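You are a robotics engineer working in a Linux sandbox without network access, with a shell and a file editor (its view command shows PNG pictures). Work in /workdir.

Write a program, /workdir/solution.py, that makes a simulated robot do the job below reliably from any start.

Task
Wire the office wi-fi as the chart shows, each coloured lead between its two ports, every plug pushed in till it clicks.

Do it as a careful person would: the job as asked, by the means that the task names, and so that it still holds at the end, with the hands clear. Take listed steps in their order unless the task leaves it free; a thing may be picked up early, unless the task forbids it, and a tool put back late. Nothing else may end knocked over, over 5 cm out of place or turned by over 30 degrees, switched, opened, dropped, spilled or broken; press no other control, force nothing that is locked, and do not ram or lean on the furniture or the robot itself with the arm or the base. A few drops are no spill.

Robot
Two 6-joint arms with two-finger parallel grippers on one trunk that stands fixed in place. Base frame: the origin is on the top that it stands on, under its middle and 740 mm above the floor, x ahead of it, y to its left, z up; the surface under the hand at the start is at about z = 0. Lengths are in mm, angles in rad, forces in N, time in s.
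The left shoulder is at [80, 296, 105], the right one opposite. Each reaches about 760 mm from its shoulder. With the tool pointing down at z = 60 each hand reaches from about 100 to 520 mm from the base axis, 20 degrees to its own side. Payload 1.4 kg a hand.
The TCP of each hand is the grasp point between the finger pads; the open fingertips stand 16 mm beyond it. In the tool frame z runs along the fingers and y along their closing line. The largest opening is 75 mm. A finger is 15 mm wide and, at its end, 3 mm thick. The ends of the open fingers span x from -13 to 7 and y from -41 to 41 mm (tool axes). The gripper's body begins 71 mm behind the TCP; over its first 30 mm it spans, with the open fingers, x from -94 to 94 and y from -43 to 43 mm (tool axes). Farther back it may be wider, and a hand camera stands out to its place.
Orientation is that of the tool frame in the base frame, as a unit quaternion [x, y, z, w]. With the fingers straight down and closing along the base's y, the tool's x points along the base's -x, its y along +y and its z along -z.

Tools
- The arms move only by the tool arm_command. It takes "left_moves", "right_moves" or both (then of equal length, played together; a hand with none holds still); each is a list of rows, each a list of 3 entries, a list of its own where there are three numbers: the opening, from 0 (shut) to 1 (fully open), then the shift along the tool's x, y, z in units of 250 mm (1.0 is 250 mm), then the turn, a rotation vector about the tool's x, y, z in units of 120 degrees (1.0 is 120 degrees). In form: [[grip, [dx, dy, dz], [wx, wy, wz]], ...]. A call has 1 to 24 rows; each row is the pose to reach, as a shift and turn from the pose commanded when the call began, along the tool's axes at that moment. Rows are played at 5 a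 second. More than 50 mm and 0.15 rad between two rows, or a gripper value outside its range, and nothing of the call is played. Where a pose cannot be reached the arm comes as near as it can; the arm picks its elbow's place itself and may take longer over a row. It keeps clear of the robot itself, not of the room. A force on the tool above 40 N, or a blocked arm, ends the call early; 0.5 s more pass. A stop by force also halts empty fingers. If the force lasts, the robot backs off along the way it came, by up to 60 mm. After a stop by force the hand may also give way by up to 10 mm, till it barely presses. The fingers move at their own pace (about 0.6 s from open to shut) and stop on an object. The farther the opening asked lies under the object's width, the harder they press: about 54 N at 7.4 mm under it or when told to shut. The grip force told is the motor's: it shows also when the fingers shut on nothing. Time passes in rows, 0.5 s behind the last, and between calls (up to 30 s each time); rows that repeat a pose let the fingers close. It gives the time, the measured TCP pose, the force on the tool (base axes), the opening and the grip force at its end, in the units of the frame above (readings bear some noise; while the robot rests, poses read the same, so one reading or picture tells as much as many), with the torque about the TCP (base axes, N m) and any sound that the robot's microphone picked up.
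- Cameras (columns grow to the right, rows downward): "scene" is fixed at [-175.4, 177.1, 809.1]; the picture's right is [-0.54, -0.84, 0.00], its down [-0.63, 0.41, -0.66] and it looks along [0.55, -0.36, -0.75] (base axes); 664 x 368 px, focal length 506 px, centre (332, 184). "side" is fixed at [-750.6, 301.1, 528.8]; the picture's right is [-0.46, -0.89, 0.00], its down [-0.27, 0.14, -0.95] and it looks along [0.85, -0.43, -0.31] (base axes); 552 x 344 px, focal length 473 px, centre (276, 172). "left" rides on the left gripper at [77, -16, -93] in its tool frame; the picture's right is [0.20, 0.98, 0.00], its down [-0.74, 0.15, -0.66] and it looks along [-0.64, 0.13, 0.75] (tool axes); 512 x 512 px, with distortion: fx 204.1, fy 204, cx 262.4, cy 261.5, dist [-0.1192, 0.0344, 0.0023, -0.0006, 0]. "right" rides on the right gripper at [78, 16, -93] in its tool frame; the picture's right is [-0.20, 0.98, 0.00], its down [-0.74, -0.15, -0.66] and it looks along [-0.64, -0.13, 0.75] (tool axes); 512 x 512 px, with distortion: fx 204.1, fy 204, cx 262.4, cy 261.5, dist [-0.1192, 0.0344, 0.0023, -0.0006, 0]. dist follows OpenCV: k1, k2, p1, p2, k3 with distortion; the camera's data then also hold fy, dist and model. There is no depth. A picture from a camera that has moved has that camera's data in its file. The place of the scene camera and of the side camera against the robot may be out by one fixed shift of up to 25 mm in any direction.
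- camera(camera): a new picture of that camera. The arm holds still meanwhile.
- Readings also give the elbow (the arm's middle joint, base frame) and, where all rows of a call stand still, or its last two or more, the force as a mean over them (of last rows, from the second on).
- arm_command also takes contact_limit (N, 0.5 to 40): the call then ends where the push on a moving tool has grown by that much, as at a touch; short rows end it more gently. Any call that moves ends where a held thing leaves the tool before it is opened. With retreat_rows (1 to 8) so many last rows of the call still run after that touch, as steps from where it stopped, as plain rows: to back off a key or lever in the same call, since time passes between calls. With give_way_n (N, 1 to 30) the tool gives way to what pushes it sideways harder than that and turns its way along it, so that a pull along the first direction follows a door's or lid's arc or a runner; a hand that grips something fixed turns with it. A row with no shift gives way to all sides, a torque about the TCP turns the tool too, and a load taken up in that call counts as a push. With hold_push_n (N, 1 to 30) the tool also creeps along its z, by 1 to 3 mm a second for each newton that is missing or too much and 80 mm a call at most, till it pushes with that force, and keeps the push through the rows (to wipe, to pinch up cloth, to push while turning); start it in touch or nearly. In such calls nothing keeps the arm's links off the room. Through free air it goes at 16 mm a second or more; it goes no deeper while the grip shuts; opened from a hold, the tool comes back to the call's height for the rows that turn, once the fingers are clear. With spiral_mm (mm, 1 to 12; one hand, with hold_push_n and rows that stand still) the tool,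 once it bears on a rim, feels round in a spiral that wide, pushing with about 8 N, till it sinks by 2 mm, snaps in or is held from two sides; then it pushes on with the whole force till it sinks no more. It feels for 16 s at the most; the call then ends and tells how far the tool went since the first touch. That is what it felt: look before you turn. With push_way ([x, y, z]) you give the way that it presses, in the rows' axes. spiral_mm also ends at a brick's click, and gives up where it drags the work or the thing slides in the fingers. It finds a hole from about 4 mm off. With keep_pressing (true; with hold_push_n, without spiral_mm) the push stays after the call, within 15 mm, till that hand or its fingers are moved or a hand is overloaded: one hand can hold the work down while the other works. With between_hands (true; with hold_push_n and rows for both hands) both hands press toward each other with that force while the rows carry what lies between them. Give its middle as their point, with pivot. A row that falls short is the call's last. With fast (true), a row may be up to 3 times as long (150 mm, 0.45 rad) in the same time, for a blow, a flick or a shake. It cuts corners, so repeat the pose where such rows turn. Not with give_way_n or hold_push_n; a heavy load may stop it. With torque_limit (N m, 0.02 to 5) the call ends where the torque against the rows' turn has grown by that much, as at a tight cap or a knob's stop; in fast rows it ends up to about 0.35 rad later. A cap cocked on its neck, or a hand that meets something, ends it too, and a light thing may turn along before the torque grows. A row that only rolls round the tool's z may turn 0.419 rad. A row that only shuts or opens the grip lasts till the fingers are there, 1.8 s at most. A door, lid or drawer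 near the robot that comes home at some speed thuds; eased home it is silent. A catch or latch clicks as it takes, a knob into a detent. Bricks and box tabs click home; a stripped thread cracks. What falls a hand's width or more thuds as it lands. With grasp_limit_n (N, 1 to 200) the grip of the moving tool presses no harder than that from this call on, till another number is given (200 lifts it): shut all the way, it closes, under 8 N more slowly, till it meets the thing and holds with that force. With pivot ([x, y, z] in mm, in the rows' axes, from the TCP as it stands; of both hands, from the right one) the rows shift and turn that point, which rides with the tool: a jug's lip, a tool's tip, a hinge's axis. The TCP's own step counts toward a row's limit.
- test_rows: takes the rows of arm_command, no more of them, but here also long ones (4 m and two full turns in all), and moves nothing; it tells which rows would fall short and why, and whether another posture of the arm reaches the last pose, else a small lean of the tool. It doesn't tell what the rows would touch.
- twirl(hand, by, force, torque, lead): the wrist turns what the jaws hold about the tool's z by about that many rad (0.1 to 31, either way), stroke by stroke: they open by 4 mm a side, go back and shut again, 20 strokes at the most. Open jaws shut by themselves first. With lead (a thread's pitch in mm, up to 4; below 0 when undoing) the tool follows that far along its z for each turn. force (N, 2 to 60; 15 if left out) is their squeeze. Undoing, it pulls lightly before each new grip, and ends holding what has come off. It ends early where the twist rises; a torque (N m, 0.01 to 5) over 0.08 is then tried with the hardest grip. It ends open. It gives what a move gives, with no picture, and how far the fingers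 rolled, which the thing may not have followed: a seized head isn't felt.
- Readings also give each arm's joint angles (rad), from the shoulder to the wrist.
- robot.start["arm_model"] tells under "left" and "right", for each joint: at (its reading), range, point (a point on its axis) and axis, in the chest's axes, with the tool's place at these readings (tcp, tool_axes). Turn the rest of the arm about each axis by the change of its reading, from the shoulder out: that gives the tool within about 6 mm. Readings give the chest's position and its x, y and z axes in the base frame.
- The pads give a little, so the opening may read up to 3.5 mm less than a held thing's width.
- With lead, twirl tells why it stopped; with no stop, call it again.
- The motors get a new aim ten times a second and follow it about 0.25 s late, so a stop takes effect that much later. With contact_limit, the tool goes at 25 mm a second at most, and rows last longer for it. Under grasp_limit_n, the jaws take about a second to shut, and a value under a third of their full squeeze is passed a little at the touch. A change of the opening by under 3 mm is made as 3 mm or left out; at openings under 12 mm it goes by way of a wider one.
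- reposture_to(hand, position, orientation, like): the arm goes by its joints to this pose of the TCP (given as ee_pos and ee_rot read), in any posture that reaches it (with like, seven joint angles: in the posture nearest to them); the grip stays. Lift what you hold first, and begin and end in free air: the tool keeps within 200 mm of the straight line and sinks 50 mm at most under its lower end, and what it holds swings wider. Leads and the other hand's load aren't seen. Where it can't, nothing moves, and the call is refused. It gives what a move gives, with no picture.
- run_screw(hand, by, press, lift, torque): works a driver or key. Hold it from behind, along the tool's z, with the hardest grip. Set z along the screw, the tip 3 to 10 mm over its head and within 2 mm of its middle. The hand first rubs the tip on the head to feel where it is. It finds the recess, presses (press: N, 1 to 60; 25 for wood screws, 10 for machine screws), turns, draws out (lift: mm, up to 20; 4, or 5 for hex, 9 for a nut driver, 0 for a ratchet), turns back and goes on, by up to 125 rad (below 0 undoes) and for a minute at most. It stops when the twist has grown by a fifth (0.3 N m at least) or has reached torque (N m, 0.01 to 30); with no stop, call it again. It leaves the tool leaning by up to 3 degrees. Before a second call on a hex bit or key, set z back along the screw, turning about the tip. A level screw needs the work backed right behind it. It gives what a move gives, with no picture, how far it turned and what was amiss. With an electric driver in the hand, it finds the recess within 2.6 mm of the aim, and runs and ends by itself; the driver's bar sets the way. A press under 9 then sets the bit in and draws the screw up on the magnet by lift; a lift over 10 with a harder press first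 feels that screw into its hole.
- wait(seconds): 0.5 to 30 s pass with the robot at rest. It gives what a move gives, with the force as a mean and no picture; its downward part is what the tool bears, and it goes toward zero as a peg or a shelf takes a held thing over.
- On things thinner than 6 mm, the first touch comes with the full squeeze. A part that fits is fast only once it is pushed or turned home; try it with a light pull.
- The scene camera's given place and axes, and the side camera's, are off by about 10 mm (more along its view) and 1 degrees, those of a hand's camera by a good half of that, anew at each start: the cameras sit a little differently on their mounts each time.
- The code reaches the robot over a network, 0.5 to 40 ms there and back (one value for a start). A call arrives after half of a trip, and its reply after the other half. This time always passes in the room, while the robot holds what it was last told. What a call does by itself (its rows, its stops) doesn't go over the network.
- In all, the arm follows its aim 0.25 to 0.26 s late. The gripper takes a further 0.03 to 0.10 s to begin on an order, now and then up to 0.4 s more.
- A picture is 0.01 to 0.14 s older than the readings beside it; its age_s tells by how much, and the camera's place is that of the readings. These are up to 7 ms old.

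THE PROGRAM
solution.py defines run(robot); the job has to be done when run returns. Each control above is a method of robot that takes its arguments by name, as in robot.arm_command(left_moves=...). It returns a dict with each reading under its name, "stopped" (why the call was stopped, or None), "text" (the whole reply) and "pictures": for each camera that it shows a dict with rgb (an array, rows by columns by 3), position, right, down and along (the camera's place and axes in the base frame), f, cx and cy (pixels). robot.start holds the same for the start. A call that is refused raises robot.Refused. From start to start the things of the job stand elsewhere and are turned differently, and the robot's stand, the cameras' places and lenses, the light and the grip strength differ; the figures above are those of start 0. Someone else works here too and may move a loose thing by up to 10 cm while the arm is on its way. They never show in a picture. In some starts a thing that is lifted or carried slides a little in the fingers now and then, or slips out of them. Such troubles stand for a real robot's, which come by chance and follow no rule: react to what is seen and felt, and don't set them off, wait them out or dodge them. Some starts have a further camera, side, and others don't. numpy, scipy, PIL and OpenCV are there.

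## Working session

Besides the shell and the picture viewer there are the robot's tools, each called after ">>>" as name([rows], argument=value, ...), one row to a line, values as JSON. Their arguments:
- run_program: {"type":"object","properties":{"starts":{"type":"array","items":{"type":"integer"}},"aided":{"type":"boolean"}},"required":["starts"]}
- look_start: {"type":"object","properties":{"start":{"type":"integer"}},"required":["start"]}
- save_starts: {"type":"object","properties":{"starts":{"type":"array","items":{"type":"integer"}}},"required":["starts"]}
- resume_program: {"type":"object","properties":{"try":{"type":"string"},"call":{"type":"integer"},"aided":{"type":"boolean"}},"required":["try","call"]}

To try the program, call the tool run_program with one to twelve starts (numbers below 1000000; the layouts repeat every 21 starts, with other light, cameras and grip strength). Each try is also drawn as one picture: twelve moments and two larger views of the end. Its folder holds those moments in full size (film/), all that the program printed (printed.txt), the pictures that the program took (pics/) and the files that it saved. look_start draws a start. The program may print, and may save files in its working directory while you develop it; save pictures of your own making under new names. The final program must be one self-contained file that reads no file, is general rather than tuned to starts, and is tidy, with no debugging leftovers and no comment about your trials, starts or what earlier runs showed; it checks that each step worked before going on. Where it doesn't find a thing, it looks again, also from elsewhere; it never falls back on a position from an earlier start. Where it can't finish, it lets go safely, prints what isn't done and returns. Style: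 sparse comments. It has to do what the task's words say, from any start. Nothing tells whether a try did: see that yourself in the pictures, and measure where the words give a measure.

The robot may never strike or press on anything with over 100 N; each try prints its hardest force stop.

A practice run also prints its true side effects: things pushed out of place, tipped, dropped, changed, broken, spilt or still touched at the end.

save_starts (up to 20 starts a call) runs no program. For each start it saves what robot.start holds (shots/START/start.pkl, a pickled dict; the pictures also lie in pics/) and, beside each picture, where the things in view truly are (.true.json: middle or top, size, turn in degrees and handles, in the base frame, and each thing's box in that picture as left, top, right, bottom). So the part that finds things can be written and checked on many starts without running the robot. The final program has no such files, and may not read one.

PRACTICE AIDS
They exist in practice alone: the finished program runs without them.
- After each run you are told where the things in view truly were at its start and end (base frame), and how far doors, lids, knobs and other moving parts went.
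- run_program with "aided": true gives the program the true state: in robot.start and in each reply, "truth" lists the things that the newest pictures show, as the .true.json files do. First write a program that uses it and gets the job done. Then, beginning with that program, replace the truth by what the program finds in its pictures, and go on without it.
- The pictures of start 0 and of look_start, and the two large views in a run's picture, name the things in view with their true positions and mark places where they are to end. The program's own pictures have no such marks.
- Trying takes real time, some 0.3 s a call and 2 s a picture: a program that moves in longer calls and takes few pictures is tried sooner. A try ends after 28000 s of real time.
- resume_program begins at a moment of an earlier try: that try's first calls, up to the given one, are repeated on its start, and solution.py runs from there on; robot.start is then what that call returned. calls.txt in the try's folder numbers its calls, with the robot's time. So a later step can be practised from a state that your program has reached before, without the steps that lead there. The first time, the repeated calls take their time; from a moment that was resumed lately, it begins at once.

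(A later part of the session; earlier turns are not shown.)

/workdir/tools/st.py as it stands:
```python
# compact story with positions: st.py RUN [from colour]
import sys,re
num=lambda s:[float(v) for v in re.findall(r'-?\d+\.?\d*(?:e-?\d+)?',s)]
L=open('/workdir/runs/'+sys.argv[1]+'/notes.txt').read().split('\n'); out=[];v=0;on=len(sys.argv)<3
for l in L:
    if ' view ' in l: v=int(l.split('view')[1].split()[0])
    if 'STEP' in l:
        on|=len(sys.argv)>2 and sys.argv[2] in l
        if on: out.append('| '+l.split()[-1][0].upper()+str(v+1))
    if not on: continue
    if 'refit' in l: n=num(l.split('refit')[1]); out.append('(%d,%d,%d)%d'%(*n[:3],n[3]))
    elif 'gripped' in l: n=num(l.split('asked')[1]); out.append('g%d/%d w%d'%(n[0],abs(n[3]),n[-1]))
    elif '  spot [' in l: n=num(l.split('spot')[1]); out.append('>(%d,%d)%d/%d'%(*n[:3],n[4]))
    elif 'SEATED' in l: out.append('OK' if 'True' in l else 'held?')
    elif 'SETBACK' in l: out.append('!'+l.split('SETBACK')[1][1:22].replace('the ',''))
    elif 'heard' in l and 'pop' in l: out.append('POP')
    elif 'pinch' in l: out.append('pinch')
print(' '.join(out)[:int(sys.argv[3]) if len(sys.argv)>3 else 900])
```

>>> run_program(starts=[227,248,269,136,137,139,140,141,142,145,146])

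```text
start 227: the program ran to its end; ended at 467 s after 316 calls; force stops 0; side effects: none; picture: runs/039_start227/film.png
truly, at the start (base frame, mm): red lead middle [24.0, -141.0, 3.0]; red plug middle [151.0, -195.0, 6.0], turned -105.0 degrees; red plug middle [160.0, -158.0, 6.0], turned -105.0 degrees; yellow lead middle [182.0, -111.0, 3.0]; yellow plug middle [291.0, -161.0, 6.0], turned -106.0 degrees; yellow plug middle [301.0, -125.0, 6.0], turned -106.0 degrees; blue lead middle [509.0, -327.0, 3.0]; blue plug middle [404.0, -279.0, 6.0], turned 65.0 degrees; blue plug middle [420.0, -245.0, 6.0], turned 65.0 degrees; green lead middle [344.0, -307.0, 3.0]; green plug middle [209.0, -289.0, 6.0], turned 80.0 degrees; green plug middle [215.0, -252.0, 6.0], turned 80.0 degrees; wiring chart middle [541.0, 17.0, 163.0], turned -45.0 degrees
truly, at the end (base frame, mm): red lead middle [137.0, -94.0, 19.0]; red plug middle [300.0, -88.0, 39.0], turned -45.0 degrees; red plug middle [131.0, 82.0, 38.0], turned -44.0 degrees; yellow lead middle [194.0, -128.0, 23.0]; yellow plug middle [339.0, -124.0, 38.0], turned -47.0 degrees; yellow plug middle [218.0, -2.0, 38.0], turned -45.0 degrees; blue lead middle [402.0, -231.0, 21.0]; blue plug middle [377.0, -162.0, 38.0], turned -46.0 degrees; blue plug middle [500.0, -284.0, 38.0], turned -45.0 degrees; green lead middle [449.0, -339.0, 17.0]; green plug middle [416.0, -200.0, 37.0], turned -45.0 degrees; green plug middle [592.0, -376.0, 38.0], turned -45.0 degrees; wiring chart middle [541.0, 17.0, 163.0], turned -45.0 degrees
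All four leads are plugged in.

start 248: the program ran to its end; ended at 469 s after 322 calls; force stops 0; side effects: none; picture: runs/039_start248/film.png
truly, at the start (base frame, mm): red lead middle [24.0, -141.0, 3.0]; red plug middle [151.0, -195.0, 6.0], turned -105.0 degrees; red plug middle [160.0, -158.0, 6.0], turned -105.0 degrees; yellow lead middle [182.0, -111.0, 3.0]; yellow plug middle [291.0, -161.0, 6.0], turned -106.0 degrees; yellow plug middle [301.0, -125.0, 6.0], turned -106.0 degrees; blue lead middle [509.0, -327.0, 3.0]; blue plug middle [404.0, -279.0, 6.0], turned 65.0 degrees; blue plug middle [420.0, -245.0, 6.0], turned 65.0 degrees; green lead middle [344.0, -307.0, 3.0]; green plug middle [209.0, -289.0, 6.0], turned 80.0 degrees; green plug middle [215.0, -252.0, 6.0], turned 80.0 degrees; wiring chart middle [541.0, 17.0, 163.0], turned -45.0 degrees
truly, at the end (base frame, mm): red lead middle [130.0, -88.0, 18.0]; red plug middle [300.0, -88.0, 38.0], turned -45.0 degrees; red plug middle [131.0, 82.0, 38.0], turned -44.0 degrees; yellow lead middle [199.0, -136.0, 20.0]; yellow plug middle [339.0, -124.0, 38.0], turned -46.0 degrees; yellow plug middle [218.0, -2.0, 38.0], turned -45.0 degrees; blue lead middle [402.0, -231.0, 21.0]; blue plug middle [377.0, -162.0, 37.0], turned -46.0 degrees; blue plug middle [500.0, -284.0, 38.0], turned -45.0 degrees; green lead middle [450.0, -339.0, 18.0]; green plug middle [416.0, -201.0, 38.0], turned -45.0 degrees; green plug middle [592.0, -376.0, 38.0], turned -45.0 degrees; wiring chart middle [541.0, 17.0, 163.0], turned -45.0 degrees
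All four leads are plugged in.

start 269: the program ran to its end; ended at 512 s after 364 calls; force stops 0; side effects: none; picture: runs/039_start269/film.png
truly, at the start (base frame, mm): red lead middle [24.0, -141.0, 3.0]; red plug middle [151.0, -195.0, 6.0], turned -105.0 degrees; red plug middle [160.0, -158.0, 6.0], turned -105.0 degrees; yellow lead middle [182.0, -111.0, 3.0]; yellow plug middle [291.0, -161.0, 6.0], turned -106.0 degrees; yellow plug middle [301.0, -125.0, 6.0], turned -106.0 degrees; blue lead middle [509.0, -327.0, 3.0]; blue plug middle [404.0, -279.0, 6.0], turned 65.0 degrees; blue plug middle [420.0, -245.0, 6.0], turned 65.0 degrees; green lead middle [344.0, -307.0, 3.0]; green plug middle [209.0, -289.0, 6.0], turned 80.0 degrees; green plug middle [215.0, -252.0, 6.0], turned 80.0 degrees; wiring chart middle [541.0, 17.0, 163.0], turned -45.0 degrees
truly, at the end (base frame, mm): red lead middle [130.0, -88.0, 18.0]; red plug middle [300.0, -88.0, 39.0], turned -45.0 degrees; red plug middle [131.0, 82.0, 38.0], turned -44.0 degrees; yellow lead middle [199.0, -134.0, 21.0]; yellow plug middle [339.0, -124.0, 39.0], turned -46.0 degrees; yellow plug middle [217.0, -3.0, 38.0], turned -44.0 degrees; blue lead middle [389.0, -278.0, 25.0]; blue plug middle [378.0, -162.0, 38.0], turned -45.0 degrees; blue plug middle [500.0, -285.0, 38.0], turned -45.0 degrees; green lead middle [426.0, -312.0, 42.0]; green plug middle [416.0, -200.0, 38.0], turned 135.0 degrees; green plug middle [592.0, -376.0, 38.0], turned -46.0 degrees; wiring chart middle [541.0, 17.0, 163.0], turned -45.0 degrees
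All four leads are plugged in.

start 136: the program ran to its end; ended at 341 s after 207 calls; force stops 0; side effects: none; picture: runs/039_start136/film.png
truly, at the start (base frame, mm): red lead middle [132.0, -131.0, 3.0]; red plug middle [220.0, -236.0, 6.0], turned -132.0 degrees; red plug middle [246.0, -208.0, 6.0], turned -132.0 degrees; yellow lead middle [164.0, -8.0, 3.0]; yellow plug middle [248.0, -93.0, 6.0], turned -126.0 degrees; yellow plug middle [270.0, -62.0, 6.0], turned -126.0 degrees; blue lead middle [492.0, -382.0, 3.0]; blue plug middle [408.0, -298.0, 6.0], turned 36.0 degrees; blue plug middle [438.0, -276.0, 6.0], turned 36.0 degrees; green lead middle [396.0, -473.0, 3.0]; green plug middle [322.0, -355.0, 6.0], turned 24.0 degrees; green plug middle [356.0, -340.0, 6.0], turned 24.0 degrees; wiring chart middle [537.0, 19.0, 163.0], turned -45.0 degrees
truly, at the end (base frame, mm): red lead middle [130.0, -88.0, 19.0]; red plug middle [300.0, -88.0, 38.0], turned -45.0 degrees; red plug middle [131.0, 82.0, 38.0], turned -44.0 degrees; yellow lead middle [210.0, -131.0, 21.0]; yellow plug middle [217.0, -2.0, 38.0], turned -45.0 degrees; yellow plug middle [339.0, -125.0, 38.0], turned -46.0 degrees; blue lead middle [361.0, -284.0, 24.0]; blue plug middle [378.0, -162.0, 38.0], turned -45.0 degrees; blue plug middle [498.0, -285.0, 38.0], turned -49.0 degrees; green lead middle [419.0, -374.0, 19.0]; green plug middle [416.0, -201.0, 38.0], turned -45.0 degrees; green plug middle [592.0, -377.0, 38.0], turned -45.0 degrees; wiring chart middle [537.0, 19.0, 163.0], turned -45.0 degrees
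All four leads are plugged in.

start 137: the program ran to its end; ended at 402 s after 256 calls; force stops 0; side effects: none; picture: runs/039_start137/film.png
truly, at the start (base frame, mm): red lead middle [117.0, -38.0, 3.0]; red plug middle [150.0, -172.0, 6.0], turned -158.0 degrees; red plug middle [185.0, -158.0, 6.0], turned -158.0 degrees; yellow lead middle [253.0, -100.0, 3.0]; yellow plug middle [269.0, -218.0, 6.0], turned -163.0 degrees; yellow plug middle [306.0, -207.0, 6.0], turned -163.0 degrees; blue lead middle [513.0, -391.0, 3.0]; blue plug middle [428.0, -308.0, 6.0], turned 37.0 degrees; blue plug middle [458.0, -285.0, 6.0], turned 37.0 degrees; green lead middle [351.0, -479.0, 3.0]; green plug middle [286.0, -357.0, 6.0], turned 20.0 degrees; green plug middle [322.0, -344.0, 6.0], turned 20.0 degrees; wiring chart middle [549.0, 0.0, 163.0], turned -41.0 degrees
truly, at the end (base frame, mm): red lead middle [140.0, -84.0, 23.0]; red plug middle [300.0, -88.0, 39.0], turned -45.0 degrees; red plug middle [132.0, 81.0, 38.0], turned -42.0 degrees; yellow lead middle [211.0, -132.0, 22.0]; yellow plug middle [218.0, -3.0, 38.0], turned -43.0 degrees; yellow plug middle [339.0, -124.0, 38.0], turned -45.0 degrees; blue lead middle [363.0, -300.0, 20.0]; blue plug middle [378.0, -162.0, 38.0], turned -45.0 degrees; blue plug middle [500.0, -284.0, 38.0], turned -45.0 degrees; green lead middle [419.0, -374.0, 20.0]; green plug middle [416.0, -200.0, 38.0], turned -45.0 degrees; green plug middle [592.0, -376.0, 38.0], turned -45.0 degrees; wiring chart middle [549.0, 0.0, 163.0], turned -41.0 degrees
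Setback: the fingers met something on their way down.
All four leads are plugged in.

start 139: the program ran to its end; ended at 340 s after 223 calls; force stops 0; side effects: none; picture: runs/039_start139/film.png
truly, at the start (base frame, mm): red lead middle [135.0, -150.0, 3.0]; red plug middle [211.0, -265.0, 6.0], turned -139.0 degrees; red plug middle [239.0, -240.0, 6.0], turned -139.0 degrees; yellow lead middle [156.0, 27.0, 3.0]; yellow plug middle [223.0, -66.0, 6.0], turned -146.0 degrees; yellow plug middle [254.0, -45.0, 6.0], turned -146.0 degrees; blue lead middle [354.0, -313.0, 3.0]; blue plug middle [275.0, -224.0, 6.0], turned 33.0 degrees; blue plug middle [307.0, -204.0, 6.0], turned 33.0 degrees; green lead middle [393.0, -456.0, 3.0]; green plug middle [294.0, -358.0, 6.0], turned 38.0 degrees; green plug middle [324.0, -335.0, 6.0], turned 38.0 degrees; wiring chart middle [541.0, 17.0, 163.0], turned -45.0 degrees
truly, at the end (base frame, mm): red lead middle [130.0, -88.0, 20.0]; red plug middle [300.0, -88.0, 39.0], turned -45.0 degrees; red plug middle [131.0, 82.0, 38.0], turned -45.0 degrees; yellow lead middle [211.0, -132.0, 22.0]; yellow plug middle [217.0, -2.0, 38.0], turned -45.0 degrees; yellow plug middle [338.0, -125.0, 38.0], turned -46.0 degrees; blue lead middle [363.0, -300.0, 21.0]; blue plug middle [378.0, -162.0, 38.0], turned -45.0 degrees; blue plug middle [500.0, -284.0, 38.0], turned -45.0 degrees; green lead middle [419.0, -374.0, 20.0]; green plug middle [416.0, -200.0, 39.0], turned -45.0 degrees; green plug middle [592.0, -376.0, 38.0], turned -45.0 degrees; wiring chart middle [541.0, 17.0, 163.0], turned -45.0 degrees
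All four leads are plugged in.

start 140: the program ran to its end; ended at 368 s after 232 calls; force stops 0; side effects: none; picture: runs/039_start140/film.png
truly, at the start (base frame, mm): red lead middle [158.0, -179.0, 3.0]; red plug middle [237.0, -292.0, 6.0], turned -137.0 degrees; red plug middle [265.0, -266.0, 6.0], turned -137.0 degrees; yellow lead middle [216.0, -98.0, 3.0]; yellow plug middle [281.0, -199.0, 6.0], turned -138.0 degrees; yellow plug middle [309.0, -174.0, 6.0], turned -138.0 degrees; blue lead middle [440.0, -371.0, 3.0]; blue plug middle [398.0, -256.0, 6.0], turned 10.0 degrees; blue plug middle [437.0, -256.0, 6.0], turned 15.0 degrees; green lead middle [465.0, -461.0, 4.0]; green plug middle [348.0, -383.0, 6.0], turned 49.0 degrees; green plug middle [377.0, -356.0, 6.0], turned 49.0 degrees; wiring chart middle [537.0, 12.0, 163.0], turned -45.0 degrees
truly, at the end (base frame, mm): red lead middle [129.0, -88.0, 20.0]; red plug middle [300.0, -88.0, 39.0], turned -45.0 degrees; red plug middle [131.0, 82.0, 38.0], turned -46.0 degrees; yellow lead middle [201.0, -140.0, 20.0]; yellow plug middle [339.0, -124.0, 38.0], turned -45.0 degrees; yellow plug middle [217.0, -2.0, 38.0], turned -45.0 degrees; blue lead middle [362.0, -300.0, 20.0]; blue plug middle [378.0, -162.0, 38.0], turned -45.0 degrees; blue plug middle [500.0, -284.0, 38.0], turned -45.0 degrees; green lead middle [419.0, -374.0, 19.0]; green plug middle [416.0, -200.0, 38.0], turned -45.0 degrees; green plug middle [592.0, -377.0, 38.0], turned -45.0 degrees; wiring chart middle [537.0, 12.0, 163.0], turned -45.0 degrees
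All four leads are plugged in.

start 141: the program ran to its end; ended at 372 s after 231 calls; force stops 0; side effects: none; picture: runs/039_start141/film.png
truly, at the start (base frame, mm): red lead middle [155.0, -149.0, 3.0]; red plug middle [198.0, -279.0, 6.0], turned -154.0 degrees; red plug middle [232.0, -263.0, 6.0], turned -154.0 degrees; yellow lead middle [229.0, -112.0, 3.0]; yellow plug middle [281.0, -220.0, 6.0], turned -145.0 degrees; yellow plug middle [312.0, -198.0, 6.0], turned -145.0 degrees; blue lead middle [473.0, -312.0, 3.0]; blue plug middle [392.0, -225.0, 6.0], turned 34.0 degrees; blue plug middle [423.0, -204.0, 6.0], turned 35.0 degrees; green lead middle [406.0, -428.0, 3.0]; green plug middle [316.0, -323.0, 6.0], turned 33.0 degrees; green plug middle [348.0, -302.0, 6.0], turned 33.0 degrees; wiring chart middle [469.0, 72.0, 163.0], turned -46.0 degrees
truly, at the end (base frame, mm): red lead middle [130.0, -88.0, 20.0]; red plug middle [300.0, -88.0, 38.0], turned -45.0 degrees; red plug middle [131.0, 82.0, 38.0], turned -44.0 degrees; yellow lead middle [201.0, -140.0, 20.0]; yellow plug middle [339.0, -124.0, 38.0], turned -46.0 degrees; yellow plug middle [218.0, -2.0, 38.0], turned -45.0 degrees; blue lead middle [372.0, -286.0, 20.0]; blue plug middle [500.0, -284.0, 38.0], turned -46.0 degrees; blue plug middle [378.0, -162.0, 38.0], turned -45.0 degrees; green lead middle [419.0, -374.0, 19.0]; green plug middle [416.0, -200.0, 38.0], turned -45.0 degrees; green plug middle [592.0, -377.0, 38.0], turned -45.0 degrees; wiring chart middle [469.0, 72.0, 163.0], turned -46.0 degrees
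All four leads are plugged in.

start 142: the program ran to its end; ended at 327 s after 201 calls; force stops 0; side effects: none; picture: runs/039_start142/film.png
truly, at the start (base frame, mm): red lead middle [123.0, -21.0, 3.0]; red plug middle [146.0, -156.0, 6.0], turned -162.0 degrees; red plug middle [182.0, -145.0, 6.0], turned -162.0 degrees; yellow lead middle [230.0, -94.0, 3.0]; yellow plug middle [293.0, -195.0, 6.0], turned -139.0 degrees; yellow plug middle [322.0, -170.0, 6.0], turned -139.0 degrees; blue lead middle [486.0, -377.0, 3.0]; blue plug middle [394.0, -301.0, 6.0], turned 41.0 degrees; blue plug middle [423.0, -276.0, 6.0], turned 41.0 degrees; green lead middle [292.0, -383.0, 3.0]; green plug middle [243.0, -254.0, 6.0], turned 13.0 degrees; green plug middle [280.0, -245.0, 6.0], turned 13.0 degrees; wiring chart middle [578.0, -31.0, 163.0], turned -42.0 degrees
truly, at the end (base frame, mm): red lead middle [137.0, -82.0, 27.0]; red plug middle [300.0, -88.0, 37.0], turned 96.0 degrees; red plug middle [132.0, 81.0, 38.0], turned -44.0 degrees; yellow lead middle [201.0, -139.0, 20.0]; yellow plug middle [340.0, -124.0, 38.0], turned -45.0 degrees; yellow plug middle [217.0, -2.0, 38.0], turned -45.0 degrees; blue lead middle [362.0, -300.0, 20.0]; blue plug middle [378.0, -162.0, 38.0], turned -45.0 degrees; blue plug middle [500.0, -285.0, 38.0], turned -45.0 degrees; green lead middle [419.0, -374.0, 19.0]; green plug middle [416.0, -200.0, 38.0], turned -45.0 degrees; green plug middle [592.0, -376.0, 38.0], turned -45.0 degrees; wiring chart middle [578.0, -31.0, 163.0], turned -42.0 degrees
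All four leads are plugged in.

start 145: the program ran to its end; ended at 360 s after 227 calls; force stops 0; side effects: none; picture: runs/039_start145/film.png
truly, at the start (base frame, mm): red lead middle [207.0, -77.0, 3.0]; red plug middle [230.0, -212.0, 6.0], turned -163.0 degrees; red plug middle [266.0, -201.0, 6.0], turned -163.0 degrees; yellow lead middle [227.0, 33.0, 5.0]; yellow plug middle [274.0, -69.0, 6.0], turned -159.0 degrees; yellow plug middle [309.0, -55.0, 6.0], turned -159.0 degrees; blue lead middle [497.0, -359.0, 3.0]; blue plug middle [454.0, -248.0, 6.0], turned 12.0 degrees; blue plug middle [492.0, -240.0, 6.0], turned 12.0 degrees; green lead middle [386.0, -405.0, 3.0]; green plug middle [307.0, -291.0, 6.0], turned 27.0 degrees; green plug middle [341.0, -274.0, 6.0], turned 27.0 degrees; wiring chart middle [503.0, 115.0, 163.0], turned -46.0 degrees
truly, at the end (base frame, mm): red lead middle [164.0, -52.0, 22.0]; red plug middle [336.0, -52.0, 39.0], turned -45.0 degrees; red plug middle [167.0, 117.0, 38.0], turned -45.0 degrees; yellow lead middle [245.0, -89.0, 23.0]; yellow plug middle [253.0, 33.0, 38.0], turned -44.0 degrees; yellow plug middle [375.0, -89.0, 38.0], turned -46.0 degrees; blue lead middle [398.0, -265.0, 20.0]; blue plug middle [413.0, -127.0, 38.0], turned -45.0 degrees; blue plug middle [536.0, -249.0, 38.0], turned -45.0 degrees; green lead middle [454.0, -339.0, 19.0]; green plug middle [451.0, -165.0, 38.0], turned -45.0 degrees; green plug middle [628.0, -341.0, 38.0], turned -45.0 degrees; wiring chart middle [503.0, 115.0, 163.0], turned -46.0 degrees
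All four leads are plugged in.

start 146: the program ran to its end; ended at 359 s after 236 calls; force stops 0; side effects: none; picture: runs/039_start146/film.png
truly, at the start (base frame, mm): red lead middle [135.0, -181.0, 3.0]; red plug middle [225.0, -285.0, 6.0], turned -131.0 degrees; red plug middle [250.0, -257.0, 6.0], turned -131.0 degrees; yellow lead middle [147.0, 26.0, 3.0]; yellow plug middle [205.0, -75.0, 6.0], turned -147.0 degrees; yellow plug middle [237.0, -54.0, 6.0], turned -147.0 degrees; blue lead middle [459.0, -299.0, 3.0]; blue plug middle [355.0, -241.0, 6.0], turned 52.0 degrees; blue plug middle [379.0, -211.0, 6.0], turned 52.0 degrees; green lead middle [403.0, -451.0, 3.0]; green plug middle [324.0, -336.0, 6.0], turned 26.0 degrees; green plug middle [358.0, -319.0, 6.0], turned 26.0 degrees; wiring chart middle [533.0, 28.0, 163.0], turned -43.0 degrees
truly, at the end (base frame, mm): red lead middle [129.0, -87.0, 20.0]; red plug middle [300.0, -88.0, 38.0], turned -45.0 degrees; red plug middle [131.0, 82.0, 39.0], turned -47.0 degrees; yellow lead middle [209.0, -130.0, 20.0]; yellow plug middle [217.0, -3.0, 38.0], turned -44.0 degrees; yellow plug middle [340.0, -124.0, 38.0], turned -45.0 degrees; blue lead middle [354.0, -289.0, 22.0]; blue plug middle [378.0, -162.0, 38.0], turned -45.0 degrees; blue plug middle [499.0, -284.0, 38.0], turned -48.0 degrees; green lead middle [419.0, -374.0, 18.0]; green plug middle [416.0, -200.0, 37.0], turned -45.0 degrees; green plug middle [592.0, -376.0, 38.0], turned -45.0 degrees; wiring chart middle [533.0, 28.0, 163.0], turned -43.0 degrees
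All four leads are plugged in.
```

```bash
cd /workdir; cp -r src src_v8; cp solution.py dev_v8.py; cd tools; python st.py 039_start269 green 900; for r in ../runs/039_*; do echo "$(basename $r) snaps $(grep -c 'heard: snap' $r/notes.txt) pops $(grep -c 'heard:.*pop' $r/notes.txt) seated $(grep -c 'SEATED.*True' $r/notes.txt) $(grep -h 'heard' $r/notes.txt | grep -v snap | cut -c1-80 | head -2)"; done; awk '/STEP green/{n++} n>=3' ../runs/039_start269/notes.txt | grep -E "heard|SEATED|INSPECT" | tail -12 | cut -c1-120; cat final.py
```

```text
| G24 (-24,-190,7)-144 g0/180 w13 >(125,-250)-38/-67 | G27 (110,-266,7)-73 g-11/0 w12 OK | B31 (127,-59,5)-162 g-13/180 w12 >(277,-194)-46/-75 | B34 (113,-41,6)-163 g6/180 w13 >(38,-56)-180/-170 | B38 (39,-58,6)-168 g0/180 w13 >(-20,-118)-232/-183 | B41 (-41,-134,6)-162 g0/180 w13 >(18,-59)149/158 | B44 (-2,-60,6)177 g-11/8 w13 OK | B48 (173,-193,5)-123 g0/180 w13 >(293,-223)-49/-68 | B52 (233,-219,5)-99 g-10/16 w13 OK | G57 (157,-285,5)-95 g0/180 w13 >(67,-135)-250/-201 | G61 (39,-283,5)-133 g-3/180 w13 >(-20,-133)124/153 | G66 (-39,-176,6)160 g-10/0 w12 OK
039_start136 snaps 8 pops 0 seated 8 
039_start137 snaps 8 pops 0 seated 8 
039_start139 snaps 8 pops 0 seated 8 
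039_start140 snaps 8 pops 0 seated 8 
039_start141 snaps 8 pops 0 seated 8 
039_start142 snaps 8 pops 0 seated 8 
039_start145 snaps 8 pops 0 seated 8 
039_start146 snaps 8 pops 0 seated 8 
039_start227 snaps 8 pops 0 seated 8 
039_start248 snaps 8 pops 0 seated 8 
039_start269 snaps 8 pops 0 seated 8 
[299]         arm 18 t 485.4 w 12.7 heard: snap
[299]   SEATED green router LAN 2 True
[308]   INSPECT power unit 12 V OUT 1 True
[310]   INSPECT fibre modem LAN 1 True
[312]   INSPECT router 12 V IN 0 True
[312]   INSPECT router WAN 0 True
[314]   INSPECT router LAN 1 0 True
[316]   INSPECT router LAN 2 1 True
[318]   INSPECT access point LAN -1 True
[320]   INSPECT print server LAN 0 True
import glob,re,ast,collections,builtins
s=''.join(open(f).read() for f in sorted(glob.glob('/workdir/src/[a-v]_*.py')))
L=[re.sub(r'#F ','',l) for l in s.split('\n') if not l.rstrip().endswith('#D')]
s='\n'.join(L).rstrip('\n')+'\n'
s=re.sub(r'\n{4,}','\n\n\n',s)
open('/workdir/solution.py','w').write(s)
t=ast.parse(s)
names=collections.Counter()
for n in ast.walk(t):
    if isinstance(n,ast.Name) and isinstance(n.ctx,ast.Load): names[n.id]+=1
    if isinstance(n,ast.Attribute) and isinstance(n.ctx,ast.Load): names[n.attr]+=1
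defs=set()
for n in ast.walk(t):
    if isinstance(n,(ast.FunctionDef,ast.ClassDef)): defs.add(n.name)
    if isinstance(n,ast.Name) and isinstance(n.ctx,ast.Store): defs.add(n.id)
    if isinstance(n,ast.Attribute) and isinstance(n.ctx,ast.Store): defs.add(n.attr)
    if isinstance(n,ast.arg): defs.add(n.arg)
    if isinstance(n,ast.alias): defs.add(n.asname or n.name)
    if isinstance(n,ast.ExceptHandler) and n.name: defs.add(n.name)
print('unused:',sorted(d for d in defs if not names[d] and not d.startswith('_')))
print('undefined:',sorted({n.id for n in ast.walk(t) if isinstance(n,ast.Name) and isinstance(n.ctx,ast.Load) and n.id not in defs and not hasattr(builtins,n.id)}))
# unused locals
for f in ast.walk(t):
    if isinstance(f,ast.FunctionDef):
        st={n.id for n in ast.walk(f) if isinstance(n,ast.Name) and isinstance(n.ctx,ast.Store)}|{a.arg for a in f.args.args}
        ld={n.id for n in ast.walk(f) if isinstance(n,ast.Name) and isinstance(n.ctx,ast.Load)}
        u=[x for x in st-ld if not x.startswith('_') and x!='self']
        if u: print('local',f.name,u)
print(len(s.split('\n')),'lines; longest',max(map(len,s.split('\n'))), 'over 140:',sum(len(l)>140 for l in s.split('\n')))
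```

View /workdir/runs/039_start269/film.png

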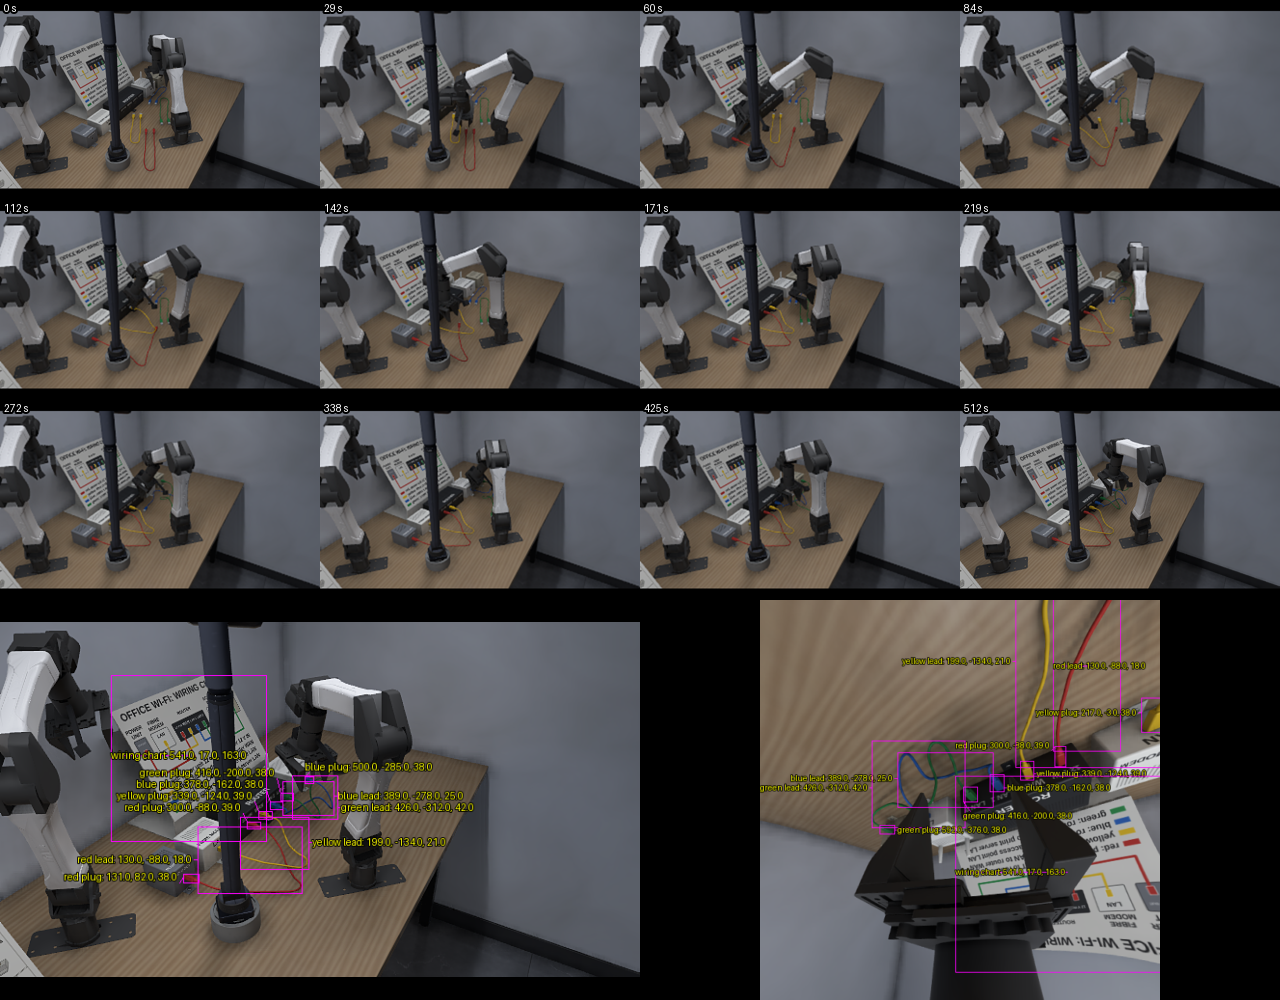

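```bash
cd /workdir; python tools/final.py; python -m py_compile solution.py; grep -nE "#D|#F|note\(|open\(|pickle|keep\(|Spy|truth|imread|np\.load" solution.py; echo ---; grep -nE "^\s*#|  # " solution.py | grep -v -- "-----" | cut -c1-170; echo ---; head -24 solution.py; tail -16 solution.py; cp solution.py final_v2.py
```

```text
unused: ['run']
undefined: []
2012 lines; longest 147 over 140: 6
---
77:# Folded further, the arm meets its own base; stretched further, it no longer holds its pose.
137:# Corners of a finger in the tool frame; y counts outward from its pad.
262:# name: (x, label, height of its letters, light letters, round)
279:# middle, half width, depth
288:# Bold capitals 688 high: advance, and strokes as (thickness, path).
984:# A plug that is home stands out by no more than this; beyond the wider gap it no longer counts as latched.
1103:# Where the arm looks for the row of boxes: x, y, z, yaw and lean in the base frame.
1133:# Balls (x, y, z, radius) round the gripper's body, the wrist and the camera, in the tool frame.
1139:# Upright cylinders (x, y, radius, top) in the base frame: the mast's foot and the arm's own.
1317:# A laid plug lines up with so much of its cord, but for a share of the twist that it was given.
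1477:# Where the tip feels for the socket in turn: sideways and upward from where it is thought to be.
1479:# The pushes that follow one another till the plug clicks: force, and its swing sideways and nose down in degrees.
1493:        # As the arm pushes, the tip creeps down and, on the far side, outward.
1560:# The steps: a lead, and how many of its plugs are left loose. Red goes first unless yellow lies across it.
1563:# A twisted cord keeps its plug rolled on the desk; the fingers then try these tilts.
1681:            # The wrist cannot turn through the direction of the arm's base, and the other way round makes a loop.
---
"""Wires the office wi-fi with the right arm and its hand camera.

Lengths are in mm. The desk frame has its origin under the middle of the router's front:
x runs along the row of boxes, y into their fronts, z up.
"""
import re
from contextlib import suppress
from itertools import islice, product
from operator import itemgetter

import cv2
import numpy as np
from scipy.ndimage import map_coordinates
from scipy.spatial.transform import Rotation

inv = np.linalg.inv
norm = np.linalg.norm
first = itemgetter(0)


# ---------------------------------------------------------------- geometry

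def rotm(v):
    return cv2.Rodrigues(np.asarray(v, float))[0]

    def park(self):
        self.hand.travel(tool_pose((20, -140, 150), 70, 15), FULL_OPENING)


def run(robot):
    arm = Arm(robot)
    calibration = survey(arm)
    if calibration is None:
        print('Not done: the router was not found; no lead is plugged in.')
        return
    job = Job(arm, calibration)
    job.work()
    job.attempt(job.park)
    missing = [port for port in PORTS if port not in job.seated]
    print('Not done: no plug is home in ' + ', '.join(missing) + '.' if missing else 'All four leads are plugged in.')
```

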